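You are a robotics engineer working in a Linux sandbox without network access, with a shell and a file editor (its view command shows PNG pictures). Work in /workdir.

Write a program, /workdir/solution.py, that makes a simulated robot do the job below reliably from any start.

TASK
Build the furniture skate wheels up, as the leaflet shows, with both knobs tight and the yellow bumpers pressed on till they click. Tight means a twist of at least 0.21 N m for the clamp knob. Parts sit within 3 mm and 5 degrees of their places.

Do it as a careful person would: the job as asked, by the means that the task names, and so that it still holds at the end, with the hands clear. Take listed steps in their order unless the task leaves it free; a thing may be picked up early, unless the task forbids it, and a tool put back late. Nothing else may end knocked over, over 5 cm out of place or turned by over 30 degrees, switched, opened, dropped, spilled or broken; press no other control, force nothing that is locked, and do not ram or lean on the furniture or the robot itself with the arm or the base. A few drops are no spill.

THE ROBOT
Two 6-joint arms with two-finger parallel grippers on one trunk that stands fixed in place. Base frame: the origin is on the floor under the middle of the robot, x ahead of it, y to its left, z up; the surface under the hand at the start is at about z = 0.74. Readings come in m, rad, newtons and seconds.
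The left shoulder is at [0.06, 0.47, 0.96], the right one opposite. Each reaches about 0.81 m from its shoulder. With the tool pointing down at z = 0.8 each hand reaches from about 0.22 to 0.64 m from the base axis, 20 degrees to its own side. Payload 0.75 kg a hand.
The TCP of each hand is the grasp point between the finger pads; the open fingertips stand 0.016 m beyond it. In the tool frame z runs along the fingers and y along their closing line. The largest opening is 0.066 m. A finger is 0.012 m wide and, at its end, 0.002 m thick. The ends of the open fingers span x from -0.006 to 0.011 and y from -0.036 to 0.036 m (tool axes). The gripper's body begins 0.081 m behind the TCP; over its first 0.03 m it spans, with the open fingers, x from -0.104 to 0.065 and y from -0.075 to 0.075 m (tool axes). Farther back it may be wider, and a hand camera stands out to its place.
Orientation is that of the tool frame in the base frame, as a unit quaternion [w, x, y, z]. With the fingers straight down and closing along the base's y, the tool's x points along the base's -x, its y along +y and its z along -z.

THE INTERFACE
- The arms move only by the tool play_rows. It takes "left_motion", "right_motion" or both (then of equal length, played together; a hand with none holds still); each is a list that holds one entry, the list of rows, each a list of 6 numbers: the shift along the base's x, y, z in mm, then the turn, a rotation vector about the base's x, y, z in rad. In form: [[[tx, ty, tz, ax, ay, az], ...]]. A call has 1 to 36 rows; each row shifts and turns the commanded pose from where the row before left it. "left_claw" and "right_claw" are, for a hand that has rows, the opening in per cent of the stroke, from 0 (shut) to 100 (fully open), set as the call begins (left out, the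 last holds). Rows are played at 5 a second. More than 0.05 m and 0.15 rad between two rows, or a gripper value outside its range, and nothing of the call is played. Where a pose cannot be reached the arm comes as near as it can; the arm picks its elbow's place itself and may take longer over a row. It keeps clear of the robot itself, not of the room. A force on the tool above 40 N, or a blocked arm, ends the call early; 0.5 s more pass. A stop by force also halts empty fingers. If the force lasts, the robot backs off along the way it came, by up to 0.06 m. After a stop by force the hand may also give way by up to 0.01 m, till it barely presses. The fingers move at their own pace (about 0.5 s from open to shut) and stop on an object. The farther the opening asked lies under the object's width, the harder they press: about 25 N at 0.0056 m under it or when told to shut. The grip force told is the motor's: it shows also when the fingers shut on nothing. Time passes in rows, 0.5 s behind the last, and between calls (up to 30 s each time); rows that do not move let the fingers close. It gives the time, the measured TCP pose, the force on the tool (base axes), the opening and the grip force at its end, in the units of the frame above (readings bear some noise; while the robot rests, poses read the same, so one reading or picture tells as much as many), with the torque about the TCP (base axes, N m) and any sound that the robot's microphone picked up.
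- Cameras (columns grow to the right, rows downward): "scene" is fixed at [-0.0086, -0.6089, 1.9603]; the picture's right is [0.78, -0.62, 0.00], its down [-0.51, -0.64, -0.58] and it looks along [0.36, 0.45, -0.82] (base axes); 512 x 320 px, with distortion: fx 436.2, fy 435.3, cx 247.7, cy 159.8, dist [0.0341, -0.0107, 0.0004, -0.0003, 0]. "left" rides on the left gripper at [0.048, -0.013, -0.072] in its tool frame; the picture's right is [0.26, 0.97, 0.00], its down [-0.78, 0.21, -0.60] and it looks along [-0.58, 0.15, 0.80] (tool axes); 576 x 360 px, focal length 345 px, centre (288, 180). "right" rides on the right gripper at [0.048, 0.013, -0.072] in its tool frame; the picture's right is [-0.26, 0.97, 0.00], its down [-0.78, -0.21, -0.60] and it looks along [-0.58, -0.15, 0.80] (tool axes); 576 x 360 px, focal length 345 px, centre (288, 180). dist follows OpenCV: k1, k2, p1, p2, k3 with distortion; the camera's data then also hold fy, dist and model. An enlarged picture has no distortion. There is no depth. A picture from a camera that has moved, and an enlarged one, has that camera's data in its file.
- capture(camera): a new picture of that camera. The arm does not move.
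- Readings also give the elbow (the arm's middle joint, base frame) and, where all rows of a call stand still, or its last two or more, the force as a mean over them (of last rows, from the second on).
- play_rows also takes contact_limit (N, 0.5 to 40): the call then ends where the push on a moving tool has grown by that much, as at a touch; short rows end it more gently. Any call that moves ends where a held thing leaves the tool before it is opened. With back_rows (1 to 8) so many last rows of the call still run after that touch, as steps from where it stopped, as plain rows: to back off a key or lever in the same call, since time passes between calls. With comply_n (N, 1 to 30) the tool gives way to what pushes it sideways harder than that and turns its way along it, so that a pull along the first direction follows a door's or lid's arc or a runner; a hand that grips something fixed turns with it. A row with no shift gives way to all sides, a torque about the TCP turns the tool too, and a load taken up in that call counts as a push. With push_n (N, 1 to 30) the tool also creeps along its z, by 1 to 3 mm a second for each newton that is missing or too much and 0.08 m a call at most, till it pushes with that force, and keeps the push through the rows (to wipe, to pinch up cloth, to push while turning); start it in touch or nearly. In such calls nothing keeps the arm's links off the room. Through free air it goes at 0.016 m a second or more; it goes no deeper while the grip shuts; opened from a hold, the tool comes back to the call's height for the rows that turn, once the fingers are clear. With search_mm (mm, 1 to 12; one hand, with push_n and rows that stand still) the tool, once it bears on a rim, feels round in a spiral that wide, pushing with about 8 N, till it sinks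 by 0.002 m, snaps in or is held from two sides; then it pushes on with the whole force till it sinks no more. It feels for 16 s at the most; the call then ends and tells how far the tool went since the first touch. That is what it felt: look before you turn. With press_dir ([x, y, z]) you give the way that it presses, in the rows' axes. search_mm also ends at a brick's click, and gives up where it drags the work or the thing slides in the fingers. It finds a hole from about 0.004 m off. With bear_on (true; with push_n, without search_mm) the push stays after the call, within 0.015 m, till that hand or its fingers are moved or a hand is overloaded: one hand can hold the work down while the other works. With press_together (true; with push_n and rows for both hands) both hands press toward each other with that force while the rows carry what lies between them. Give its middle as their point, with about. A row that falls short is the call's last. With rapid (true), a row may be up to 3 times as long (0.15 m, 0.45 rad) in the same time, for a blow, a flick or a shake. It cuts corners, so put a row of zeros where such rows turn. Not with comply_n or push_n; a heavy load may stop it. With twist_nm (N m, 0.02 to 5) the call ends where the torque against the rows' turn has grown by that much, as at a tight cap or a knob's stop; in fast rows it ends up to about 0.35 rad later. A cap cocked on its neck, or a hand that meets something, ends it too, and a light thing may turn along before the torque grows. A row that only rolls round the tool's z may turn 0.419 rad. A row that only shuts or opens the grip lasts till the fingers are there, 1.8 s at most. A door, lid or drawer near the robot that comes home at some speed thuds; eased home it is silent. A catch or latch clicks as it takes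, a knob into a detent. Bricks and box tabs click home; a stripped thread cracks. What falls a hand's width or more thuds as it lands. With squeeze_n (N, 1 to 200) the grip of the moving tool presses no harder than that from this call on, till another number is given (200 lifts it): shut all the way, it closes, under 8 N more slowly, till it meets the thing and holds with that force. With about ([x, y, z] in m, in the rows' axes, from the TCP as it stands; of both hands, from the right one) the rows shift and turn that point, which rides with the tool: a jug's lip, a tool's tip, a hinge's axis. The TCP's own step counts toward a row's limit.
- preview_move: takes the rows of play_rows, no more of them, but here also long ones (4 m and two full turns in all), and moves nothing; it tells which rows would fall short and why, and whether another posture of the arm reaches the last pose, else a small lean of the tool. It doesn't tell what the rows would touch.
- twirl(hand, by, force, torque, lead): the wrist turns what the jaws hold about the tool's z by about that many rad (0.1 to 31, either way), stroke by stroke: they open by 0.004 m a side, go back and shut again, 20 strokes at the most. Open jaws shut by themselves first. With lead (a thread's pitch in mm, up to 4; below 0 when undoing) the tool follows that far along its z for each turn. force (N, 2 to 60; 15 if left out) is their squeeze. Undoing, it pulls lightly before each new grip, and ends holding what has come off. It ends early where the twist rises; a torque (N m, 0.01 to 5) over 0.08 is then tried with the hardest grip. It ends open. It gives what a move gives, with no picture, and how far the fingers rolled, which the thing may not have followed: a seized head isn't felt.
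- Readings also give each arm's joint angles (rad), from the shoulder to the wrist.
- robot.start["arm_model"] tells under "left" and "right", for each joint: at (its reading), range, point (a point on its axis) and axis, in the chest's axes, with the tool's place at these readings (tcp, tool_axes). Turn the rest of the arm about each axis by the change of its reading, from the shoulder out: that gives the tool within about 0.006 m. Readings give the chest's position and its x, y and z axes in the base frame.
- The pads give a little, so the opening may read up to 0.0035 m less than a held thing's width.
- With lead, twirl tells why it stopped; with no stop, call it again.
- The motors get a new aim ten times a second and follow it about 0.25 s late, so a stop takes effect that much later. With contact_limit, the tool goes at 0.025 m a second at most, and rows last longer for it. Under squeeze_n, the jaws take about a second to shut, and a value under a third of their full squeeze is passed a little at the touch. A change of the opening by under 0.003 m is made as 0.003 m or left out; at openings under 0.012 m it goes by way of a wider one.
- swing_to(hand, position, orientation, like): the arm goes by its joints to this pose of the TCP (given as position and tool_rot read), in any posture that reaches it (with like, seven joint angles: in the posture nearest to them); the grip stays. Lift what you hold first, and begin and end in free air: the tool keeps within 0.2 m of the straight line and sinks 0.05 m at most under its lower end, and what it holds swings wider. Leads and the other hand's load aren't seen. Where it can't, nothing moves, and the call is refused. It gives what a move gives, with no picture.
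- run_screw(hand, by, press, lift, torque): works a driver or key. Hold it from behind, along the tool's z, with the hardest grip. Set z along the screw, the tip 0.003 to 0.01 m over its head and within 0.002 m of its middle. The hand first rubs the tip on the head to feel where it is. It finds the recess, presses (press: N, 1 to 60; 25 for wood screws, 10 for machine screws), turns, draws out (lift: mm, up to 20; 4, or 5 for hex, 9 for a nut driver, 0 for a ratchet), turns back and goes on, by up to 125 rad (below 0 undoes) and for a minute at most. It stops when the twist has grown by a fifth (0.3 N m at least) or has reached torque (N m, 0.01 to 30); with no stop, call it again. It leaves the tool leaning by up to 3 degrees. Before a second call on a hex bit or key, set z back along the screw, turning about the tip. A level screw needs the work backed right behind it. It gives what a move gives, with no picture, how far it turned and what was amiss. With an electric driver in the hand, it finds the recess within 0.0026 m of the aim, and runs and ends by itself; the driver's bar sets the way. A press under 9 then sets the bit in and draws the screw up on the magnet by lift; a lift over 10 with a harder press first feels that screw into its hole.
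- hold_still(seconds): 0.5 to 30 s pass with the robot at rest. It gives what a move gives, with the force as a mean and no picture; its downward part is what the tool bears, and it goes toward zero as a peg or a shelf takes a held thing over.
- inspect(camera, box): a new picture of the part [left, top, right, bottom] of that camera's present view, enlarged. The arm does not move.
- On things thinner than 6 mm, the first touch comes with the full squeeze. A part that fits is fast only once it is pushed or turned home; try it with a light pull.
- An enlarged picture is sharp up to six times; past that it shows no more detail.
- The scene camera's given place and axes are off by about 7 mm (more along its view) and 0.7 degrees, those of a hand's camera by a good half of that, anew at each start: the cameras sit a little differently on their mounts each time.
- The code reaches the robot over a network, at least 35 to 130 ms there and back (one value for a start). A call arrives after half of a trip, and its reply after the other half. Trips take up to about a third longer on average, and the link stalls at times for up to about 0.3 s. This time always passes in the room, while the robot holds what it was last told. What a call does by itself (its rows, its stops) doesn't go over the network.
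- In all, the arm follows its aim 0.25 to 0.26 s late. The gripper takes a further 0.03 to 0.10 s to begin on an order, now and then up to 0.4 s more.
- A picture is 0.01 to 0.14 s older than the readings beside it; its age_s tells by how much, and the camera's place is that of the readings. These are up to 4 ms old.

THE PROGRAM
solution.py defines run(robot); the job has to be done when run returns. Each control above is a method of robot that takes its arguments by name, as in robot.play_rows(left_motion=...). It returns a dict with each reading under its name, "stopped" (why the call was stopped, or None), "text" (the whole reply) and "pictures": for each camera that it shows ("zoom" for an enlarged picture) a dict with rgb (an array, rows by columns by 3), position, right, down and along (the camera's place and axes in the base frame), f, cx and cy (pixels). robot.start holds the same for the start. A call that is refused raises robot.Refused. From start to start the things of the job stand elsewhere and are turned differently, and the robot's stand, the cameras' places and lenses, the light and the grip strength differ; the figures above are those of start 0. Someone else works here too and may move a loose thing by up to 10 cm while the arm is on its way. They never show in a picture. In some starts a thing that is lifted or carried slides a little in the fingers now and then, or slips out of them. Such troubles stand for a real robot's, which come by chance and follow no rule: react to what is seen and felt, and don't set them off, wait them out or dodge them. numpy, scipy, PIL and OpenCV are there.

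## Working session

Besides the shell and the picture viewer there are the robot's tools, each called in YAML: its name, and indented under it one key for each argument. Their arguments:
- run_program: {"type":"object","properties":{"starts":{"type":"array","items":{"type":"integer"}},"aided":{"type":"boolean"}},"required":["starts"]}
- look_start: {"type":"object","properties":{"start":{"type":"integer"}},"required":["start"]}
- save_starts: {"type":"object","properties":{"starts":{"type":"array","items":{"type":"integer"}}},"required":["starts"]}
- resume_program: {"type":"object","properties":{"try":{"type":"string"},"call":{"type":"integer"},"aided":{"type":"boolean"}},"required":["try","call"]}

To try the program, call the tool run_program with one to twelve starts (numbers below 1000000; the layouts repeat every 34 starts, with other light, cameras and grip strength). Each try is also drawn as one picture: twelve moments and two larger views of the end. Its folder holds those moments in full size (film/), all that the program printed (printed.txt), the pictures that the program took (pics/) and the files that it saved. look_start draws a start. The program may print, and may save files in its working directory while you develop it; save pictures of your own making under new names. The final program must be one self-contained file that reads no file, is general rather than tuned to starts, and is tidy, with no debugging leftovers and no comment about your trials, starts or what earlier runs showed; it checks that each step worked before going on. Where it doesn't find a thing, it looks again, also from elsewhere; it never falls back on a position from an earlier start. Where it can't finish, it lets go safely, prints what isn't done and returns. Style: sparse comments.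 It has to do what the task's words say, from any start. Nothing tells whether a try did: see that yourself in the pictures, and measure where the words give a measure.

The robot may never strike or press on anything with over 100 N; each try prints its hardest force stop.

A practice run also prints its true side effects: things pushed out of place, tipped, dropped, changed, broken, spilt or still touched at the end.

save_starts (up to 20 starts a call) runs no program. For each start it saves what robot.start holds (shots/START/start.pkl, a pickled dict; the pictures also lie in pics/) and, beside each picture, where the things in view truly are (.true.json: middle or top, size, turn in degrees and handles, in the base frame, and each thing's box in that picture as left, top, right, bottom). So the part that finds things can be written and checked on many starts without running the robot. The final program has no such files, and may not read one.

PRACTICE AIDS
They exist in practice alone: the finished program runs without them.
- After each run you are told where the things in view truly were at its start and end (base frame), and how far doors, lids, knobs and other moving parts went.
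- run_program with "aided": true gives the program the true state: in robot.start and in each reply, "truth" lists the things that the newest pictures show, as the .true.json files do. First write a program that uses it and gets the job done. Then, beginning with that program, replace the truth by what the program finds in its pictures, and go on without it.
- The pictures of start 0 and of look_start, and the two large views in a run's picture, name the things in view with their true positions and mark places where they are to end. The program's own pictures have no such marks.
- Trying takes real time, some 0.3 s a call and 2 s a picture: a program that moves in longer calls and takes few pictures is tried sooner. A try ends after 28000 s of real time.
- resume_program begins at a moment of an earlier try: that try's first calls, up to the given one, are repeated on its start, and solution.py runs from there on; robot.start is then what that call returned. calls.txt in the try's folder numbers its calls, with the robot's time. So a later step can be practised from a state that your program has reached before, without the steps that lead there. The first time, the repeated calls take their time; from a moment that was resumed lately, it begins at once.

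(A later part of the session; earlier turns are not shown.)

run_program:
  starts: [0,3,4,9,11,13]

```text
start 0: the program ran to its end; ended at 1074 s after 687 calls; force stops 3, the hardest at 40 N; side effects: none; picture: runs/016_start0/film.png
truly, at the start (base frame, m): castor middle [0.52, 0.215, 0.775], turned -90.0 degrees; castor middle [0.66, 0.281, 0.775], turned 97.0 degrees; castor middle [0.52, -0.255, 0.775], turned -90.0 degrees; castor middle [0.705, -0.318, 0.771], turned 1.0 degrees; keeper bar middle [0.565, 0.305, 0.76], turned -90.0 degrees; keeper bar middle [0.609, -0.318, 0.76], turned -93.0 degrees; corner bumper middle [0.388, 0.203, 0.764], turned -142.0 degrees; corner bumper middle [0.351, 0.339, 0.75], turned 42.0 degrees; corner bumper middle [0.409, -0.248, 0.764], turned -58.0 degrees; corner bumper middle [0.476, -0.341, 0.764], turned 85.0 degrees; clamp knob middle [0.503, 0.38, 0.767], turned -155.0 degrees; clamp knob middle [0.611, -0.255, 0.767], turned 125.0 degrees; castor wheel middle [0.52, -0.255, 0.788], turned to -0.0 degrees (shut 0.0, open 360.0); castor wheel middle [0.52, 0.215, 0.788], turned to -0.0 degrees (shut 0.0, open 360.0); skate deck middle [0.535, -0.02, 0.777], turned -90.0 degrees; skate job board middle [0.535, -0.02, 0.752], turned -90.0 degrees
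truly, at the end (base frame, m): castor middle [0.469, 0.064, 0.796], turned -90.0 degrees; castor middle [0.597, 0.064, 0.796], turned 90.0 degrees; castor middle [0.597, -0.106, 0.796], turned -90.0 degrees; castor middle [0.47, -0.105, 0.796], turned 90.0 degrees; keeper bar middle [0.534, 0.063, 0.784], turned -91.0 degrees; keeper bar middle [0.534, -0.106, 0.784], turned -91.0 degrees; corner bumper middle [0.621, 0.116, 0.785], turned -127.0 degrees; corner bumper middle [0.447, 0.116, 0.785], turned 11.0 degrees; corner bumper middle [0.446, -0.158, 0.785], turned -41.0 degrees; corner bumper middle [0.62, -0.158, 0.785], turned 102.0 degrees; clamp knob middle [0.534, 0.064, 0.803], turned 109.0 degrees; clamp knob middle [0.533, -0.106, 0.803], turned 89.0 degrees; orange t-shirt middle [0.521, -0.621, 0.772], its own corners (two of the hem, then the upper outer ends) [[0.436, -0.635, 0.742], [0.513, -0.617, 0.741], [0.569, -0.719, 0.741], [0.464, -0.547, 0.741]], the middle of its top edge [0.611, -0.649, 0.742], 20% lying open; towel middle [0.522, 0.636, 0.761], its own corners [[0.486, 0.609, 0.743], [0.572, 0.531, 0.743], [0.551, 0.792, 0.745], [0.388, 0.637, 0.744]], 30% lying open; castor wheel middle [0.47, -0.105, 0.809], turned to -42.5 degrees (shut 0.0, open 360.0); castor wheel middle [0.469, 0.064, 0.809], turned to -16.2 degrees (shut 0.0, open 360.0)
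truly, parts that move: castor wheel turns from 0 (shut) to 360 (open) degrees: -0 at the start, -0.3 to -0 on the way, -0.3 at the end; castor wheel turns from 0 (shut) to 360 (open) degrees: -0 at the start, -0 to 0.7 on the way, 0.7 at the end; castor wheel turns from 0 (shut) to 360 (open) degrees: 0 at the start, 0 to 0.5 on the way, 0.5 at the end; castor wheel turns from 0 (shut) to 360 (open) degrees: -19 at the start, -19 to -18.6 on the way, -18.6 at the end; castor wheel turns from 0 (shut) to 360 (open) degrees: -0.1 at the start, -0.1 to -0.1 on the way, -0.1 at the end; castor wheel turns from 0 (shut) to 360 (open) degrees: -1.3 at the start, -1.3 to -0.9 on the way, -0.9 at the end; castor wheel turns from 0 (shut) to 360 (open) degrees: -0.9 at the start, -0.9 to -0.9 on the way, -0.9 at the end; castor wheel turns from 0 (shut) to 360 (open) degrees: -18.6 at the start, -18.6 to -18.6 on the way, -18.6 at the end
castor: stopped in row 4 (left hand): the held thing left the tool; the commanded pose is now the measured one
The skate is built.
calls 688 pics 79 time 1074 cpu 34

start 3: the program ran to its end; ended at 1304 s after 862 calls; force stops 1, the hardest at 42 N; side effects: none; picture: runs/016_start3/film.png
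truly, at the start (base frame, m): castor middle [0.57, 0.265, 0.775], turned -90.0 degrees; castor middle [0.645, 0.294, 0.775], turned 173.0 degrees; castor middle [0.57, -0.205, 0.775], turned -90.0 degrees; castor middle [0.623, -0.282, 0.775], turned -3.0 degrees; keeper bar middle [0.691, 0.456, 0.76], turned -112.0 degrees; keeper bar middle [0.633, -0.422, 0.756], turned 67.0 degrees; corner bumper middle [0.456, 0.26, 0.764], turned 82.0 degrees; corner bumper middle [0.49, 0.411, 0.764], turned 36.0 degrees; corner bumper middle [0.494, -0.383, 0.764], turned 92.0 degrees; corner bumper middle [0.449, -0.294, 0.764], turned 57.0 degrees; clamp knob middle [0.727, 0.362, 0.767], turned 74.0 degrees; clamp knob middle [0.698, -0.269, 0.767], turned 107.0 degrees; castor wheel middle [0.57, 0.265, 0.788], turned to -0.0 degrees (shut 0.0, open 360.0); skate deck middle [0.585, 0.03, 0.777], turned -90.0 degrees; castor wheel middle [0.645, 0.294, 0.788], turned to -0.0 degrees (shut 0.0, open 360.0); skate job board middle [0.585, 0.03, 0.752], turned -90.0 degrees
truly, at the end (base frame, m): castor middle [0.646, 0.114, 0.796], turned -90.0 degrees; castor middle [0.519, 0.113, 0.796], turned 90.0 degrees; castor middle [0.646, -0.057, 0.796], turned -91.0 degrees; castor middle [0.518, -0.056, 0.796], turned 90.0 degrees; keeper bar middle [0.583, 0.113, 0.784], turned -90.0 degrees; keeper bar middle [0.582, -0.057, 0.784], turned 89.0 degrees; corner bumper middle [0.67, 0.165, 0.785], turned 106.0 degrees; corner bumper middle [0.496, 0.165, 0.785], turned 5.0 degrees; corner bumper middle [0.496, -0.108, 0.786], turned 124.0 degrees; corner bumper middle [0.669, -0.109, 0.785], turned 1.0 degrees; clamp knob middle [0.583, 0.113, 0.803], turned -10.0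 degrees; clamp knob middle [0.582, -0.057, 0.803], turned 83.0 degrees; orange t-shirt middle [0.571, -0.57, 0.772], its own corners (two of the hem, then the upper outer ends) [[0.486, -0.585, 0.742], [0.563, -0.567, 0.741], [0.619, -0.669, 0.741], [0.514, -0.497, 0.741]], the middle of its top edge [0.661, -0.598, 0.742], 20% lying open; castor wheel middle [0.519, 0.113, 0.809], turned to 17.3 degrees (shut 0.0, open 360.0); towel middle [0.572, 0.686, 0.761], its own corners [[0.536, 0.659, 0.743], [0.621, 0.581, 0.743], [0.6, 0.843, 0.745], [0.438, 0.687, 0.744]], 30% lying open
truly, parts that move: castor wheel turns from 0 (shut) to 360 (open) degrees: -0 at the start, -0 to -0 on the way, 0 at the end; castor wheel turns from 0 (shut) to 360 (open) degrees: -0 at the start, -0 to -0 on the way, 0 at the end; castor wheel turns from 0 (shut) to 360 (open) degrees: -0 at the start, -0 to -0 on the way, -0 at the end; castor wheel turns from 0 (shut) to 360 (open) degrees: -0 at the start, -0 to -0 on the way, 0 at the end; castor wheel turns from 0 (shut) to 360 (open) degrees: 0.2 at the start, 0.2 to 0.2 on the way, 0.2 at the end; castor wheel turns from 0 (shut) to 360 (open) degrees: -0.2 at the start, -0.2 to -0.2 on the way, -0.2 at the end; castor wheel turns from 0 (shut) to 360 (open) degrees: -8.1 at the start, -8.6 to -8.1 on the way, -8.6 at the end; castor wheel turns from 0 (shut) to 360 (open) degrees: -8.6 at the start, -8.6 to -8.6 on the way, -8.6 at the end
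castor: it lies otherwise than it seemed
castor: it is no longer where it was
The skate is built.
calls 863 pics 77 time 1304 cpu 33

start 4: the program ran to its end; ended at 1073 s after 626 calls; force stops 0; side effects: none; picture: runs/016_start4/film.png
truly, at the start (base frame, m): castor middle [0.52, 0.165, 0.775], turned -90.0 degrees; castor middle [0.52, 0.324, 0.775], turned 24.0 degrees; castor middle [0.52, -0.305, 0.775], turned -90.0 degrees; castor middle [0.621, -0.321, 0.775], turned -80.0 degrees; keeper bar middle [0.68, 0.168, 0.76], turned 8.0 degrees; keeper bar middle [0.673, -0.435, 0.76], turned 157.0 degrees; corner bumper middle [0.43, 0.155, 0.764], turned 90.0 degrees; corner bumper middle [0.398, 0.212, 0.764], turned -54.0 degrees; corner bumper middle [0.43, -0.295, 0.764], turned 90.0 degrees; corner bumper middle [0.36, -0.308, 0.757], turned 98.0 degrees; clamp knob middle [0.646, 0.301, 0.767], turned -96.0 degrees; clamp knob middle [0.596, -0.46, 0.767], turned -30.0 degrees; castor wheel middle [0.52, 0.165, 0.788], turned to -0.0 degrees (shut 0.0, open 360.0); skate deck middle [0.535, -0.07, 0.777], turned -90.0 degrees; castor wheel middle [0.52, -0.305, 0.788], turned to -0.0 degrees (shut 0.0, open 360.0); skate job board middle [0.535, -0.07, 0.752], turned -90.0 degrees
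truly, at the end (base frame, m): castor middle [0.471, 0.017, 0.796], turned -90.0 degrees; keeper bar middle [0.536, 0.016, 0.784], turned 89.0 degrees; corner bumper middle [0.622, 0.068, 0.785], turned 132.0 degrees; corner bumper middle [0.448, 0.068, 0.785], turned -72.0 degrees; clamp knob middle [0.535, 0.016, 0.803], turned -180.0 degrees; orange t-shirt middle [0.521, -0.67, 0.772], its own corners (two of the hem, then the upper outer ends) [[0.436, -0.685, 0.742], [0.513, -0.667, 0.741], [0.569, -0.769, 0.741], [0.464, -0.597, 0.741]], the middle of its top edge [0.611, -0.698, 0.742], 20% lying open
truly, parts that move: castor wheel turns from 0 (shut) to 360 (open) degrees: -0 at the start, -0 to -0 on the way, -0 at the end; castor wheel turns from 0 (shut) to 360 (open) degrees: -0 at the start, -0 to -0 on the way, -0 at the end; castor wheel turns from 0 (shut) to 360 (open) degrees: 0 at the start, -0.1 to 0.8 on the way, 0.8 at the end; castor wheel turns from 0 (shut) to 360 (open) degrees: -0 at the start, -0 to -0 on the way, -0 at the end; castor wheel turns from 0 (shut) to 360 (open) degrees: -0.1 at the start, -0.1 to -0.1 on the way, -0.1 at the end; castor wheel turns from 0 (shut) to 360 (open) degrees: -0.3 at the start, -0.3 to -0.3 on the way, -0.3 at the end; castor wheel turns from 0 (shut) to 360 (open) degrees: -1.1 at the start, -1.1 to -1.1 on the way, -1.1 at the end; castor wheel turns from 0 (shut) to 360 (open) degrees: -1.1 at the start, -1.1 to -1.1 on the way, -1.1 at the end
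keeper bar: it has shifted too far in the fingers
bumper: the fingers did not close on it
bumper: it is no longer where it was
The skate is built.
calls 627 pics 80 time 1073 cpu 34

start 9: the program ran to its end; ended at 976 s after 552 calls; force stops 1, the hardest at 41 N; side effects: none; picture: runs/016_start9/film.png
truly, at the start (base frame, m): castor middle [0.512, 0.212, 0.775], turned -145.0 degrees; castor middle [0.63, 0.215, 0.775], turned -90.0 degrees; castor middle [0.52, -0.255, 0.775], turned -90.0 degrees; castor middle [0.704, -0.348, 0.772], turned -20.0 degrees; keeper bar middle [0.624, 0.315, 0.76], turned 167.0 degrees; keeper bar middle [0.604, -0.271, 0.76], turned 156.0 degrees; corner bumper middle [0.43, 0.205, 0.764], turned 90.0 degrees; corner bumper middle [0.361, 0.342, 0.75], turned -135.0 degrees; corner bumper middle [0.43, -0.245, 0.764], turned 90.0 degrees; corner bumper middle [0.354, -0.321, 0.75], turned -123.0 degrees; clamp knob middle [0.62, 0.397, 0.767], turned -158.0 degrees; clamp knob middle [0.533, -0.434, 0.767], turned 87.0 degrees; castor wheel middle [0.52, -0.255, 0.788], turned to -0.0 degrees (shut 0.0, open 360.0); castor wheel middle [0.512, 0.212, 0.788], turned to -0.0 degrees (shut 0.0, open 360.0); skate deck middle [0.535, -0.02, 0.777], turned -90.0 degrees; skate job board middle [0.535, -0.02, 0.752], turned -90.0 degrees
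truly, at the end (base frame, m): castor middle [0.469, 0.066, 0.796], turned 90.0 degrees; castor middle [0.597, 0.065, 0.796], turned -90.0 degrees; castor middle [0.597, -0.105, 0.796], turned -90.0 degrees; castor middle [0.469, -0.104, 0.796], turned 89.0 degrees; keeper bar middle [0.534, 0.065, 0.784], turned 90.0 degrees; keeper bar middle [0.533, -0.104, 0.784], turned 90.0 degrees; corner bumper middle [0.62, 0.118, 0.785], turned 116.0 degrees; corner bumper middle [0.446, 0.118, 0.785], turned -166.0 degrees; corner bumper middle [0.62, -0.156, 0.785], turned 90.0 degrees; corner bumper middle [0.446, -0.156, 0.785], turned -108.0 degrees; clamp knob middle [0.533, 0.066, 0.803], turned 119.0 degrees; clamp knob middle [0.533, -0.104, 0.803], turned 73.0 degrees; orange t-shirt middle [0.521, -0.621, 0.772], its own corners (two of the hem, then the upper outer ends) [[0.436, -0.635, 0.742], [0.513, -0.617, 0.741], [0.569, -0.719, 0.741], [0.464, -0.547, 0.741]], the middle of its top edge [0.611, -0.649, 0.742], 20% lying open; towel middle [0.522, 0.636, 0.761], its own corners [[0.486, 0.609, 0.743], [0.572, 0.531, 0.743], [0.551, 0.792, 0.745], [0.388, 0.637, 0.744]], 30% lying open; castor wheel middle [0.469, 0.066, 0.809], turned to -1.0 degrees (shut 0.0, open 360.0)
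truly, parts that move: castor wheel turns from 0 (shut) to 360 (open) degrees: -0 at the start, -0 to -0 on the way, -0 at the end; castor wheel turns from 0 (shut) to 360 (open) degrees: -0 at the start, -0.9 to -0 on the way, -0.9 at the end; castor wheel turns from 0 (shut) to 360 (open) degrees: -0 at the start, -0 to -0 on the way, 0 at the end; castor wheel turns from 0 (shut) to 360 (open) degrees: -6.8 at the start, -6.8 to -6.8 on the way, -6.8 at the end; castor wheel turns from 0 (shut) to 360 (open) degrees: -0.9 at the start, -0.9 to -0.9 on the way, -0.9 at the end; castor wheel turns from 0 (shut) to 360 (open) degrees: -0.8 at the start, -0.8 to -0.8 on the way, -0.8 at the end; castor wheel turns from 0 (shut) to 360 (open) degrees: -1.6 at the start, -1.9 to -1 on the way, -1 at the end; castor wheel turns from 0 (shut) to 360 (open) degrees: -1.9 at the start, -1.9 to -1.9 on the way, -1.9 at the end
The skate is built.
calls 553 pics 68 time 976 cpu 34

start 11: the program ran to its end; ended at 210 s after 128 calls; force stops 0; side effects: none; picture: runs/016_start11/film.png
truly, at the start (base frame, m): castor middle [0.57, 0.265, 0.775], turned -90.0 degrees; castor middle [0.723, 0.3, 0.775], turned 65.0 degrees; castor middle [0.57, -0.205, 0.775], turned -90.0 degrees; castor middle [0.736, -0.252, 0.775], turned 162.0 degrees; keeper bar middle [0.658, 0.479, 0.758], turned 177.0 degrees; keeper bar middle [0.637, -0.295, 0.76], turned 99.0 degrees; corner bumper middle [0.493, 0.273, 0.764], turned 47.0 degrees; corner bumper middle [0.503, 0.36, 0.764], turned -14.0 degrees; corner bumper middle [0.48, -0.195, 0.764], turned 90.0 degrees; corner bumper middle [0.457, -0.304, 0.764], turned 180.0 degrees; clamp knob middle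 [0.555, 0.446, 0.767], turned -4.0 degrees; clamp knob middle [0.672, -0.445, 0.755], turned 14.0 degrees; castor wheel middle [0.57, -0.205, 0.788], turned to -0.0 degrees (shut 0.0, open 360.0); skate deck middle [0.585, 0.03, 0.777], turned -90.0 degrees; skate job board middle [0.585, 0.03, 0.752], turned -90.0 degrees; towel middle [0.572, 0.686, 0.761], its own corners [[0.536, 0.659, 0.743], [0.622, 0.581, 0.743], [0.601, 0.842, 0.745], [0.438, 0.687, 0.744]], 30% lying open
truly, at the end (base frame, m): castor middle [0.649, 0.114, 0.796], turned -90.0 degrees; castor middle [0.532, 0.12, 0.803], turned 89.0 degrees; castor middle [0.65, -0.055, 0.796], turned -90.0 degrees; castor middle [0.521, -0.055, 0.796], turned 90.0 degrees; keeper bar middle [0.658, 0.479, 0.758], turned 177.0 degrees; keeper bar middle [0.637, -0.295, 0.76], turned 99.0 degrees; corner bumper middle [0.493, 0.273, 0.764], turned 47.0 degrees; corner bumper middle [0.503, 0.36, 0.764], turned -14.0 degrees; corner bumper middle [0.48, -0.195, 0.764], turned 90.0 degrees; corner bumper middle [0.457, -0.304, 0.764], turned 180.0 degrees; clamp knob middle [0.555, 0.446, 0.767], turned -4.0 degrees; clamp knob middle [0.672, -0.445, 0.755], turned 14.0 degrees; orange t-shirt middle [0.571, -0.571, 0.772], its own corners (two of the hem, then the upper outer ends) [[0.486, -0.585, 0.742], [0.563, -0.567, 0.741], [0.619, -0.669, 0.741], [0.514, -0.497, 0.741]], the middle of its top edge [0.661, -0.599, 0.742], 20% lying open; castor wheel middle [0.529, 0.12, 0.815], turned to -32.7 degrees (shut 0.0, open 360.0); towel middle [0.572, 0.686, 0.761], its own corners [[0.536, 0.659, 0.743], [0.622, 0.581, 0.743], [0.601, 0.842, 0.745], [0.438, 0.687, 0.744]], 30% lying open
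truly, parts that move: castor wheel turns from 0 (shut) to 360 (open) degrees: -0 at the start, -32.7 to -0 on the way, -32.7 at the end; castor wheel turns from 0 (shut) to 360 (open) degrees: -0 at the start, -0 to -0 on the way, -0 at the end; castor wheel turns from 0 (shut) to 360 (open) degrees: -0 at the start, -0 to -0 on the way, -0 at the end; castor wheel turns from 0 (shut) to 360 (open) degrees: 0 at the start, 0 to 0 on the way, 0 at the end; castor wheel turns from 0 (shut) to 360 (open) degrees: -0 at the start, -0 to -0 on the way, -0 at the end; castor wheel turns from 0 (shut) to 360 (open) degrees: -1.4 at the start, -1.4 to -1.4 on the way, -1.4 at the end; castor wheel turns from 0 (shut) to 360 (open) degrees: -1 at the start, -1 to -1 on the way, -1 at the end; castor wheel turns from 0 (shut) to 360 (open) degrees: -17.4 at the start, -17.4 to -17.4 on the way, -17.4 at the end
castor: no way was found to bring it there
castor: no way was found to bring it there
castor: no way was found to bring it there
castor: no way was found to bring it there
Stopped: a castor could not be fitted.
Not fitted: 1 x castor, 2 x keeper bar, 2 x clamp knob, 4 x bumper.
calls 129 pics 26 time 210 cpu 24

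start 13: the program ran to its end; ended at 1108 s after 733 calls; force stops 8, the hardest at 42 N; side effects: none; picture: runs/016_start13/film.png
truly, at the start (base frame, m): castor middle [0.52, 0.215, 0.775], turned -90.0 degrees; castor middle [0.63, 0.215, 0.775], turned -90.0 degrees; castor middle [0.52, -0.255, 0.775], turned -90.0 degrees; castor middle [0.63, -0.255, 0.775], turned -90.0 degrees; keeper bar middle [0.697, 0.31, 0.758], turned 130.0 degrees; keeper bar middle [0.613, -0.342, 0.76], turned 73.0 degrees; corner bumper middle [0.43, 0.205, 0.764], turned 90.0 degrees; corner bumper middle [0.34, 0.227, 0.75], turned 140.0 degrees; corner bumper middle [0.402, -0.255, 0.764], turned -84.0 degrees; corner bumper middle [0.347, -0.335, 0.75], turned 19.0 degrees; clamp knob middle [0.523, 0.315, 0.767], turned 71.0 degrees; clamp knob middle [0.515, -0.37, 0.767], turned -102.0 degrees; castor wheel middle [0.52, -0.255, 0.788], turned to -0.0 degrees (shut 0.0, open 360.0); castor wheel middle [0.63, -0.255, 0.788], turned to -0.0 degrees (shut 0.0, open 360.0); castor wheel middle [0.52, 0.215, 0.788], turned to -0.0 degrees (shut 0.0, open 360.0); skate deck middle [0.535, -0.02, 0.777], turned -90.0 degrees
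truly, at the end (base frame, m): castor middle [0.47, 0.064, 0.796], turned -90.0 degrees; castor middle [0.597, 0.065, 0.796], turned -90.0 degrees; castor middle [0.469, -0.105, 0.796], turned -90.0 degrees; castor middle [0.597, -0.105, 0.796], turned -90.0 degrees; keeper bar middle [0.533, 0.064, 0.784], turned 89.0 degrees; keeper bar middle [0.533, -0.105, 0.784], turned 89.0 degrees; corner bumper middle [0.62, 0.117, 0.785], turned 112.0 degrees; corner bumper middle [0.446, 0.117, 0.785], turned 120.0 degrees; corner bumper middle [0.62, -0.158, 0.786], turned -116.0 degrees; corner bumper middle [0.446, -0.157, 0.785], turned 49.0 degrees; clamp knob middle [0.533, 0.065, 0.803], turned -8.0 degrees; clamp knob middle [0.533, -0.105, 0.803], turned -126.0 degrees; orange t-shirt middle [0.521, -0.621, 0.772], its own corners (two of the hem, then the upper outer ends) [[0.436, -0.635, 0.742], [0.513, -0.617, 0.741], [0.569, -0.719, 0.741], [0.464, -0.547, 0.741]], the middle of its top edge [0.611, -0.649, 0.742], 20% lying open; towel middle [0.522, 0.636, 0.761], its own corners [[0.486, 0.609, 0.743], [0.572, 0.531, 0.743], [0.551, 0.792, 0.745], [0.388, 0.637, 0.744]], 30% lying open; castor wheel middle [0.469, -0.105, 0.809], turned to 0.3 degrees (shut 0.0, open 360.0); castor wheel middle [0.47, 0.064, 0.809], turned to -1.0 degrees (shut 0.0, open 360.0)
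truly, parts that move: castor wheel turns from 0 (shut) to 360 (open) degrees: -0 at the start, -0 to 0.4 on the way, 0.4 at the end; castor wheel turns from 0 (shut) to 360 (open) degrees: -0 at the start, -0 to -0 on the way, -0 at the end; castor wheel turns from 0 (shut) to 360 (open) degrees: -0 at the start, -0 to -0 on the way, -0 at the end; castor wheel turns from 0 (shut) to 360 (open) degrees: -0 at the start, -0 to -0 on the way, -0 at the end; castor wheel turns from 0 (shut) to 360 (open) degrees: 1.7 at the start, 1.7 to 1.7 on the way, 1.7 at the end; castor wheel turns from 0 (shut) to 360 (open) degrees: 1.6 at the start, 1.6 to 1.6 on the way, 1.6 at the end; castor wheel turns from 0 (shut) to 360 (open) degrees: 1.6 at the start, 1.6 to 1.6 on the way, 1.6 at the end; castor wheel turns from 0 (shut) to 360 (open) degrees: 1.6 at the start, 1.6 to 1.6 on the way, 1.6 at the end
The skate is built.
calls 734 pics 82 time 1108 cpu 34
```

```bash
cd /workdir; ls; ls src; wc -l src/*.py; cat src/sumry.py | head -60
```

```text
build.sh
cl.py
collect.py
dev.py
exlib.py
exp.py
fake.py
jointlog.py
kin.py
kin_test.py
lag.py
lib0.py
load.txt
mk.sh
montage.py
pics
rect.py
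replay.py
runs
shots
show.py
sim.py
simrun.sh
sol.py
solution.py
src
src_old1
start0
sumry.py
t.py
trace.py
truths.py
tv.py
v
a_base.py
b_models.py
c_vision.py
d_kin.py
e_find.py
f_job.py
  127 src/a_base.py
  157 src/b_models.py
  156 src/c_vision.py
  275 src/d_kin.py
  302 src/e_find.py
  611 src/f_job.py
 1628 totalcat: src/sumry.py: No such file or directory
```

```bash
cd /workdir; cat src/a_base.py src/b_models.py src/c_vision.py
```

```text
"""Builds the furniture skate: castors, keeper bars, clamp knobs, corner bumpers."""
import copy

import cv2
import numpy as np
from scipy import ndimage
from scipy.spatial import ConvexHull
from scipy.spatial.transform import Rotation

MM = 0.001
DEG = np.pi / 180
UP = np.array([0.0, 0.0, 1.0])
HANDS = ("left", "right")


class Setback(Exception):
    """A step did not work; it may be tried again."""


class NoWay(Setback):
    """No grasp serves, as things lie now."""


# ---------------------------------------------------------------- geometry

def norm(v):
    return np.linalg.norm(v, axis=-1)


def unit(v):
    return v / norm(v)[..., None]


def exp(w):
    return Rotation.from_rotvec(w).as_matrix()


def log(R):
    return Rotation.from_matrix(R).as_rotvec()


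def flip(R):
    return np.swapaxes(R, -1, -2)


def rot(axis, a):
    i, j = (axis + 1) % 3, (axis + 2) % 3
    R = np.zeros(np.shape(a) + (3, 3))
    R[..., axis, axis] = 1
    R[..., i, i] = R[..., j, j] = np.cos(a)
    R[..., j, i], R[..., i, j] = np.sin(a), -np.sin(a)
    return R


def pose(p=(0, 0, 0), R=np.eye(3)):
    T = np.zeros(np.broadcast_shapes(np.shape(p)[:-1], np.shape(R)[:-2]) + (4, 4))
    T[..., :3, :3], T[..., :3, 3], T[..., 3, 3] = R, p, 1
    return T


def inv(T):
    return np.linalg.inv(T)


def apply(T, P):
    """Points moved by one pose or by each of a stack of poses."""
    shift = T[..., :3, 3] if np.ndim(P) == 1 else T[..., None, :3, 3]
    return np.asarray(P, float) @ flip(T[..., :3, :3]) + shift


def about(R, centre):
    return pose(centre - R @ centre, R)


def twist(x, centre):
    """The motion that turns by x[3:] about centre and shifts by x[:3]."""
    return pose(x[:3]) @ about(exp(x[3:]), centre)


def gap(A, B):
    """Shift and turn from pose A to pose B."""
    return np.concatenate([B[..., :3, 3] - A[..., :3, 3], log(B[..., :3, :3] @ flip(A[..., :3, :3]))], -1)


def nudged(T, d):
    return pose(T[..., :3, 3] + d[..., :3], exp(d[..., 3:]) @ T[..., :3, :3])


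def between(A, B, n):
    return nudged(A, np.outer(np.linspace(0, 1, n + 1), gap(A, B)))


def raised(T, dz):
    return pose(np.multiply.outer(dz, UP)) @ T


def wrap(a, period=2 * np.pi):
    return (a + period / 2) % period - period / 2


def yaw_of(T):
    return np.arctan2(T[1, 0] - T[0, 1], T[0, 0] + T[1, 1])


def lean_of(T):
    return np.arccos(np.clip(T[2, 2], -1, 1))


def spread(shift, turn, R=np.eye(3)):
    """A pose covariance from standard deviations along the axes R."""
    axes = np.kron(np.eye(2), R)
    return axes @ np.diag(np.r_[np.broadcast_to(shift, 3), np.broadcast_to(turn, 3)] ** 2) @ axes.T


def lever(arm):
    """Carries a shift and turn over to a point that lies arm farther on."""
    L = np.eye(6)
    L[:3, 3:] = np.cross(np.eye(3), arm).T
    return L


def grid(*axes):
    return np.stack(np.meshgrid(*axes, indexing="ij"), -1).reshape(-1, len(axes))


def ramp(x, lo, hi):
    return np.clip((x - lo) / (hi - lo), 0, 1)


# ---------------------------------------------------------------- shapes

class Solid:
    """A convex piece of one material, with sample points along its edges."""

    def __init__(self, points, stuff, step=1.5 * MM, creases=False, traced=True, where=None, warp=None):
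        hull = ConvexHull(points)
        _, first, face = np.unique(hull.equations.round(5), axis=0, return_index=True, return_inverse=True)
        self.planes, self.corners = hull.equations[first], hull.points[hull.vertices]
        self.stuff, self.creases, self.traced = stuff, creases, traced
        self.middle = (self.corners.max(0) + self.corners.min(0)) / 2
        self.radius = np.linalg.norm(self.corners - self.middle, axis=1).max()
        self.bulky = hull.volume > 30 * MM ** 3
        face, samples, faces = face.ravel(), [], []
        for i, (tri, others) in enumerate(zip(hull.simplices, hull.neighbors)):
            for k, j in enumerate(others):
                if face[i] < face[j]:
                    a, b = hull.points[np.delete(tri, k)]
                    ends = np.linspace(a, b, max(1, round(np.linalg.norm(b - a) / step)) + 1)
                    samples.append(np.stack([ends[:-1], ends[1:]], 1))
                    faces += [(face[i], face[j])] * (len(ends) - 1)
        samples, faces = np.vstack(samples), np.array(faces)
        if where:
            keep = where(samples.mean(1))
            samples, faces = samples[keep], faces[keep]
        self.normals = self.planes[faces, :3]
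        self.levels = self.planes[faces, 3]
        if warp:
            samples, self.corners = warp(samples), warp(self.corners)
        self.points, self.along = samples.mean(1), samples[:, 1] - samples[:, 0]
        self.outward = unit(self.normals.sum(1))
        self.sharp = (self.normals[:, 0] * self.normals[:, 1]).sum(1) < 0.3

    def moved(self, T):
        other, R = copy.copy(self), T[:3, :3].T
        other.corners, other.points, other.middle = (apply(T, P) for P in (self.corners, self.points, self.middle))
        other.along, other.outward, other.normals = self.along @ R, self.outward @ R, self.normals @ R
        other.planes, other.levels = self.planes @ inv(T), self.levels - other.normals @ T[:3, 3]
        return other

    def blocks(self, eye, P):
        """Which of the sight lines from eye to the points P pass through this solid."""
        d = P - eye
        rate = d @ self.planes[:, :3].T
        t = -(self.planes[:, :3] @ eye + self.planes[:, 3]) / np.where(rate == 0, 1e-12, rate)
        enter = np.maximum(np.where(rate < 0, t, -np.inf).max(1), 0)
        return enter < np.minimum(np.where(rate >= 0, t, np.inf).min(1), 1)


def box(x, y, z):
    return grid(x, y, z) * MM


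def lathe(profile, at=(0, 0), sides=32):
    """Points of an upright body of revolution from (radius, height) pairs in mm."""
    a = np.arange(sides) * 2 * np.pi / sides
    grow = 1 + (np.pi / sides) ** 2 / 3
    return np.vstack([np.c_[at[0] + r * grow * np.cos(a), at[1] + r * grow * np.sin(a), 0 * a + z]
                      for r, z in profile]) * MM


def rounded(x, y, r, z):
    return np.vstack([lathe([(r, z[0]), (r, z[1])], at, 16) for at in grid((r - x, x - r), (r - y, y - r))])


def disc(at, r, z, stuff="", sides=16):
    return Solid(lathe([(r, z - 0.1), (r, z)], at, sides), stuff)


def post(at, r, neck, tip, top, sides):
    body = lathe([(r, 0), (r, neck), (tip, top - 0.1)], at, sides)
    return [Solid(body, "shade", where=lambda P: P[:, 2] < (top - 0.3) * MM), disc(at, tip, top, "steel", sides)]


def about_axle(profile, sides=40):
    return lathe(profile, sides=sides)[:, ::-1] + (0, 0, AXLE)


def lobed(P, depth=0.1):
    swell = 1 + depth * (1 + np.cos(6 * np.arctan2(P[..., 1:2], P[..., :1])))
    return np.concatenate([P[..., :2] * swell, P[..., 2:]], -1)


def fingers(width):
    """Both fingers in the tool's frame; only their ends are traced."""
    wedge = finger_wedge(16, -60) + (0, width / 2, 0)
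    return [Solid(wedge * (1, s, 1), "dark", where=lambda P: P[:, 2] > -22 * MM) for s in (-1, 1)]


# The deck's frame: origin in the middle of its top, x along its short side.
BOARD_Z, TABLE_Z = -21 * MM, -35 * MM
BOARD_HALF = np.array([154.5, 440]) * MM
STUDS = grid([0], (-85, 85))
CASTOR_SEATS = grid((-64, 64), (-85, 85))
HOLES = grid((-22, 22), (-20, 20))
PINS = (CASTOR_SEATS[:, None] + HOLES).reshape(-1, 2)
PEGS = grid((-87, 87), (-137, 137))
AXLE, CLEAR = 34 * MM, 72 * MM

JIG = [Solid(box((sx * a, sx * 110.85), (sy * b, sy * 160.7), (-21, -10.8)), "wood", 2 * MM,
             where=lambda P: (abs(P[:, :2]) > (0.11, 0.16)).any(1))
       for sx, sy in grid((-1, 1), (-1, 1)) for a, b in ((101, 121.5), (71.7, 151))]
BOARD = [Solid(box((-154.5, 154.5), (-440, 440), (-35, -21.1)), "wood", 50 * MM, traced=False),
         Solid(box((-150.6, 150.6), (-436, 436), (-21.1, -21)), "mat", 3 * MM)]
DECK = ([Solid(rounded(99.75, 149.7, 12, (-17.8, 0)), "wood", 2 * MM,
               where=lambda P: (abs(P[:, :2]) < (0.068, 0.118)).any(1))]
        + sum((post(at, 3, 4.9, 1.5, 8.1, 12) for at in PINS), [])
        + sum((post(at, 4.6, 10.2, 3.1, 12.5, 16) for at in PEGS), [])
        + sum((post(at, 3.85, 25.3, 3, 26.3, 16) for at in STUDS), []))
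BENCH = DECK + BOARD + JIG

# A part's frame: origin in the middle of its underside, z up, x along the axle or the bar.
CASTOR = ([Solid(about_axle([(22.4, -8.8), (24.1, -8.1), (24.85, -6.4), (24.85, 6.4), (24.1, 8.1), (22.4, 8.8)]), "red"),
           Solid(box((-30, 30), (-29, 29), (2, 2.1)), "")]
          + [disc(at, 3.35, 2.15) for at in HOLES]
          + [Solid(np.vstack([box((s * 11, s * 13.5), (-24, 24), [2]), box((s * 11, s * 13.5), (-11, 11), [43])]),
                   "", traced=False) for s in (-1, 1)]
          + [Solid(box((-29, 29), (-28, 28), (0, 1)), "", 50 * MM, traced=False)])
BAR = [Solid(box((-46, 46), (-16, 16), (0.2, 11.8)), "blue", creases=True), disc((0, 0), 4.6, 11.85)]
KNOB = [Solid(lathe([(13.2, 12.5), (13.2, 26)], sides=48), "black", creases=True, warp=lobed),
        Solid(lathe([(10.5, 0), (10.5, 12.5)]), "")]
BUMPER = [Solid(lathe([(15.1, 0), (17.4, 2.3), (17.4, 16.8), (16.4, 19.1), (14.1, 20.1)]), "yellow")]

# What stands round the board: the leaflet, the wall, and odds and ends beyond both ends.
AROUND = [Solid(points, "", 1.0, traced=False) for points in (
    np.vstack([box((165, 300), (-180, 180), [-35]), box((260, 300), (-180, 180), [260])]),
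    box((290, 330), (-900, 900), (-35, 500)),
    box((-300, 300), (540, 800), (-35, 20)), box((-300, 300), (-800, -540), (-35, 20)))]


def surface(corners, step):
    """Points all over a box or wedge, given by its corners in the order of box()."""
    c = corners.reshape(2, 2, 2, 3)
    ticks = [np.linspace(0, 1, int(norm(np.diff(c, axis=k)).max() / step) + 2) for k in range(3)]
    u = grid(*ticks)
    u = u[((u == 0) | (u == 1)).any(1)]
    w = np.stack([1 - u, u], -1)
    return np.einsum("ni,nj,nk,ijkd->nd", w[:, 0], w[:, 1], w[:, 2], c)


def finger_wedge(far, near):
    """The corners of the part of a shut finger between two places along the tool's z."""
    end, root = box((-1.9, 8.1), (0, 1.8), [16]), box((-27.8, 24.2), (7.1, 33.8), [-60])
    return np.stack([end + (root - end) * (16 - z) / 76 for z in (far, near)], 1).reshape(-1, 3)


FINGER = np.vstack([surface(finger_wedge(16, -14), 6 * MM), surface(finger_wedge(-20, -62), 13 * MM)])
PALM = np.vstack([surface(box(*sides), 28 * MM) for sides in (
    ((-22, 22), (-75, 75), (-96, -72)), ((-30, 30), (-35, 35), (-230, -100)),
    ((42, 68), (-28, 28), (-95, -70)), ((-115, -60), (-25, 25), (-140, -100)))])


def gripper(width):
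    finger = FINGER + (0, width / 2, 0)
    return np.vstack([finger, finger * (1, -1, 1), PALM])


# ---------------------------------------------------------------- pictures

class View:
    """A picture, its camera's pose, and the solids known to stand in the way."""

    def __init__(self, shot, T=None, cast=(0, 0)):
        self.rgb = shot["rgb"].astype(np.float32)
        self.f, self.centre = shot["f"], np.array([shot["cx"], shot["cy"]]) - 0.5
        self.size = np.array(self.rgb.shape[1::-1])
        self.T = pose(shot["position"], np.c_[shot["right"], shot["down"], shot["along"]]) if T is None else T
        self.screens, self.pivot, self.cov = [], self.T[:3, 3], np.zeros((6, 6))
        r, g, b = np.log(cv2.GaussianBlur(self.rgb, (0, 0), 0.8) + 6).transpose(2, 0, 1)
        self.tints = np.dstack([r - g, b - g])
        r, b = r - cast[0], b - cast[1]
        green = cv2.GaussianBlur(g - (r + b) / 2, (0, 0), 1.5)
        yellow = ramp(g - b - 0.8 * (r - g), 0.45, 0.75) * ramp(r - g, -0.1, 0.05)
        red = ramp(r - g, 0.55, 0.85)
        blue = ramp(b - r, 0.25, 0.6)
        wood = ramp(r - b, 0.25, 0.6) * (1 - red) * (1 - yellow)
        plain = (1 - red) * (1 - yellow) * (1 - blue)
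        dim = plain * (1 - wood) * ramp(g, 4.9, 4.5)
        self.maps = {"yellow": yellow, "red": red, "blue": blue, "wood": wood, "mat": dim,
                     "black": dim * ramp(green, 0.045, 0.005), "dark": plain * ramp(g, 4.7, 3.6),
                     "steel": plain * ramp(r - b, 0.7, 0.2), "shade": -2.5 * g}

    def project(self, P):
        C = apply(inv(self.T), P)
        return self.centre + self.f * C[..., :2] / np.maximum(C[..., 2:], 1e-3)

    def holds(self, uv, rim=0):
        return ((uv >= rim) & (uv <= self.size - 1 - rim)).all(-1)

    def rays(self, uv):
        uv = np.asarray(uv, float)
        return np.concatenate([(uv - self.centre) / self.f, np.ones_like(uv[..., :1])], -1) @ self.T[:3, :3].T

    def on_level(self, uv, z):
        d = self.rays(uv)
        return self.T[:3, 3] + d * (z - self.T[2, 3]) / np.minimum(d[..., 2:], -1e-3)

    def hidden(self, P, bodies):
        out = np.zeros(len(P), bool)
        for solids, T in bodies:
            eye, Q = apply(inv(T), self.T[:3, 3]), apply(inv(T), P)
            to = np.array([s.middle for s in solids]) - eye
            near = (to ** 2).sum(1) - (unit(Q - eye) @ to.T) ** 2 < np.array([s.radius for s in solids]) ** 2
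            for k in np.flatnonzero(near.any(0)):
                out[near[:, k]] |= solids[k].blocks(eye, Q[near[:, k]])
        return out

    def covered(self, bodies):
        """The pixels that some bodies take up."""
        mask = np.zeros(self.size[::-1], np.uint8)
        for solids, T in bodies:
            for solid in solids:
                P = apply(T, solid.corners)
                if (apply(inv(self.T), P)[:, 2] > 0).any():
                    cv2.fillConvexPoly(mask, cv2.convexHull(self.project(P).astype(np.int32)), 1)
        return cv2.dilate(mask, np.ones((7, 7), np.uint8)) > 0

    def doubt_at(self, p):
        L = lever(p - self.pivot)
        return L @ self.cov @ L.T

    def outline(self, solids, T):
        """The visible contour samples of a body: points, picture normals, weights, materials."""
        eye, parts = apply(inv(T), self.T[:3, 3]), []
        for s in solids:
            if s.traced:
                front = s.normals @ eye + s.levels > 0
                rim = front[:, 0] != front[:, 1]
                use = rim | (front[:, 0] & s.sharp & s.creases)
                parts.append((s.points[use], s.along[use], s.outward[use], np.where(rim[use], s.stuff, "")))
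        Q, along, outward, stuff = (np.concatenate(x) for x in zip(*parts))
        P = apply(T, Q)
        uv = self.project(P)
        tangent = self.project(apply(T, Q + along * 0.1)) - uv
        length = np.linalg.norm(tangent, axis=1) + 1e-9
        normal = tangent[:, ::-1] * (1, -1) / length[:, None]
        lifted = apply(T, Q + outward * 0.15 * MM)
        normal *= np.where(((self.project(lifted) - uv) * normal).sum(1) < 0, -1, 1)[:, None]
        keep = self.holds(uv, 3) & (apply(inv(self.T), P)[:, 2] > 0.01)
        clear = lifted + unit(self.T[:3, 3] - P) * MM
        keep[keep] = ~self.hidden(clear[keep], [(solids, T)] + self.screens)
        return Q[keep], normal[keep], np.minimum(length[keep] * 10 / 4, 1), stuff[keep]

    def across(self, image, uv, normal, steps):
        side = normal[:, ::-1] * (1, -1)
        at = (uv[:, None] + steps[:, None] * normal[:, None]).astype(np.float32)
        return sum(cv2.remap(image, at + (k * side[:, None]).astype(np.float32), None, cv2.INTER_LINEAR,
                             borderMode=cv2.BORDER_REPLICATE) for k in (-1, 0, 1)) / 3

    def edges(self, uv, normal, stuff, reach):
        """How far out along its normal each sample's edge lies, and how clear that edge is."""
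        pad = 6
        steps = np.arange(-2 * reach - pad, 2 * reach + pad + 1) / 2
        colour = self.across(self.rgb, uv, normal, steps)
        slope = ndimage.gaussian_filter1d(colour, 1.6, axis=1, order=1)
        change = np.linalg.norm(slope, axis=2)
        tint = slope / (ndimage.gaussian_filter1d(colour, 1.6, axis=1) + 20)
        shade = tint.mean(2, keepdims=True)
        score = np.minimum(np.sqrt(shade[..., 0] ** 2 + 6 * ((tint - shade) ** 2).sum(2)) * 16, 1)
        for name in self.maps.keys() & set(stuff):
            use = stuff == name
            inside = self.across(self.maps[name], uv[use], normal[use], steps)
            glossy = 0.6 * score[use] if name == "black" else 0
            score[use] = np.maximum(-ndimage.gaussian_filter1d(inside, 2.6, axis=1, order=1) * 8, glossy)
        score = np.clip(score, 0, 1)[:, pad:-pad]
        best = (score * np.exp(-0.5 * (steps[pad:-pad] / reach) ** 2)).argmax(1)
        row = np.arange(len(uv))[:, None]
        near = best[:, None] + pad + np.arange(-3, 4)
        top = near[row[:, 0], change[row, near].argmax(1)]
        a, b, c = change[row, top[:, None] + (-1, 0, 1)].T
        offset = steps[top] + 0.25 * np.clip((a - c) / np.minimum(a - 2 * b + c, -1e-6), -1, 1)
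        return offset, ramp(score[row[:, 0], best], 0.08, 0.4)


class Fit:
    """A body's pose, drawn from a guess onto its contours in one or more views.

    cov is the guess's covariance: shift and turn about centre, in the views' axes."""

    def __init__(self, views, solids, guess, cov, centre=None, reaches=(14, 9, 5, 3, 2), start=np.zeros(6)):
        centre = guess[:3, 3] if centre is None else centre
        prior, x = inv(cov), start
        self.cov, self.share, self.count = cov, 0.0, 0.0
        for reach in reaches:
            T, found = twist(x, centre) @ guess, []
            for view in views:
                Q, normal, weight, stuff = view.outline(solids, T)
                if len(Q):
                    uv = view.project(apply(T, Q))
                    offset, clear = view.edges(uv, normal, stuff, reach)
                    found.append((view, Q, normal, weight, clear, (uv * normal).sum(1) + offset))
            if not found:
                break
            scale = max(0.7, reach / 3)
            for _ in range(4):
                T, H, g, good = twist(x, centre) @ guess, prior.copy(), -prior @ x, 0.0
                for view, Q, normal, weight, clear, seen in found:
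                    P = apply(T, Q)
                    miss = seen - (view.project(P) * normal).sum(1)
                    C = apply(inv(view.T), P)
                    push = np.c_[normal, -(normal * C[:, :2]).sum(1) / C[:, 2]] * view.f / C[:, 2:]
                    push = push @ view.T[:3, :3].T
                    J = np.c_[push, np.cross(P - centre - x[:3], push)]
                    w = weight * clear / (1 + (miss / (2 * scale)) ** 2) ** 2 / (2 * scale) ** 2
                    H += (J.T * w) @ J
                    g += (J.T * w) @ miss
                    good += (weight * clear)[abs(miss) < 1.3].sum()
                x = x + np.linalg.solve(H, g)
            self.cov, self.count = np.linalg.inv(H), good
            self.share = good / sum(f[3].sum() for f in found)
        self.x, self.T = x, twist(x, centre) @ guess
```

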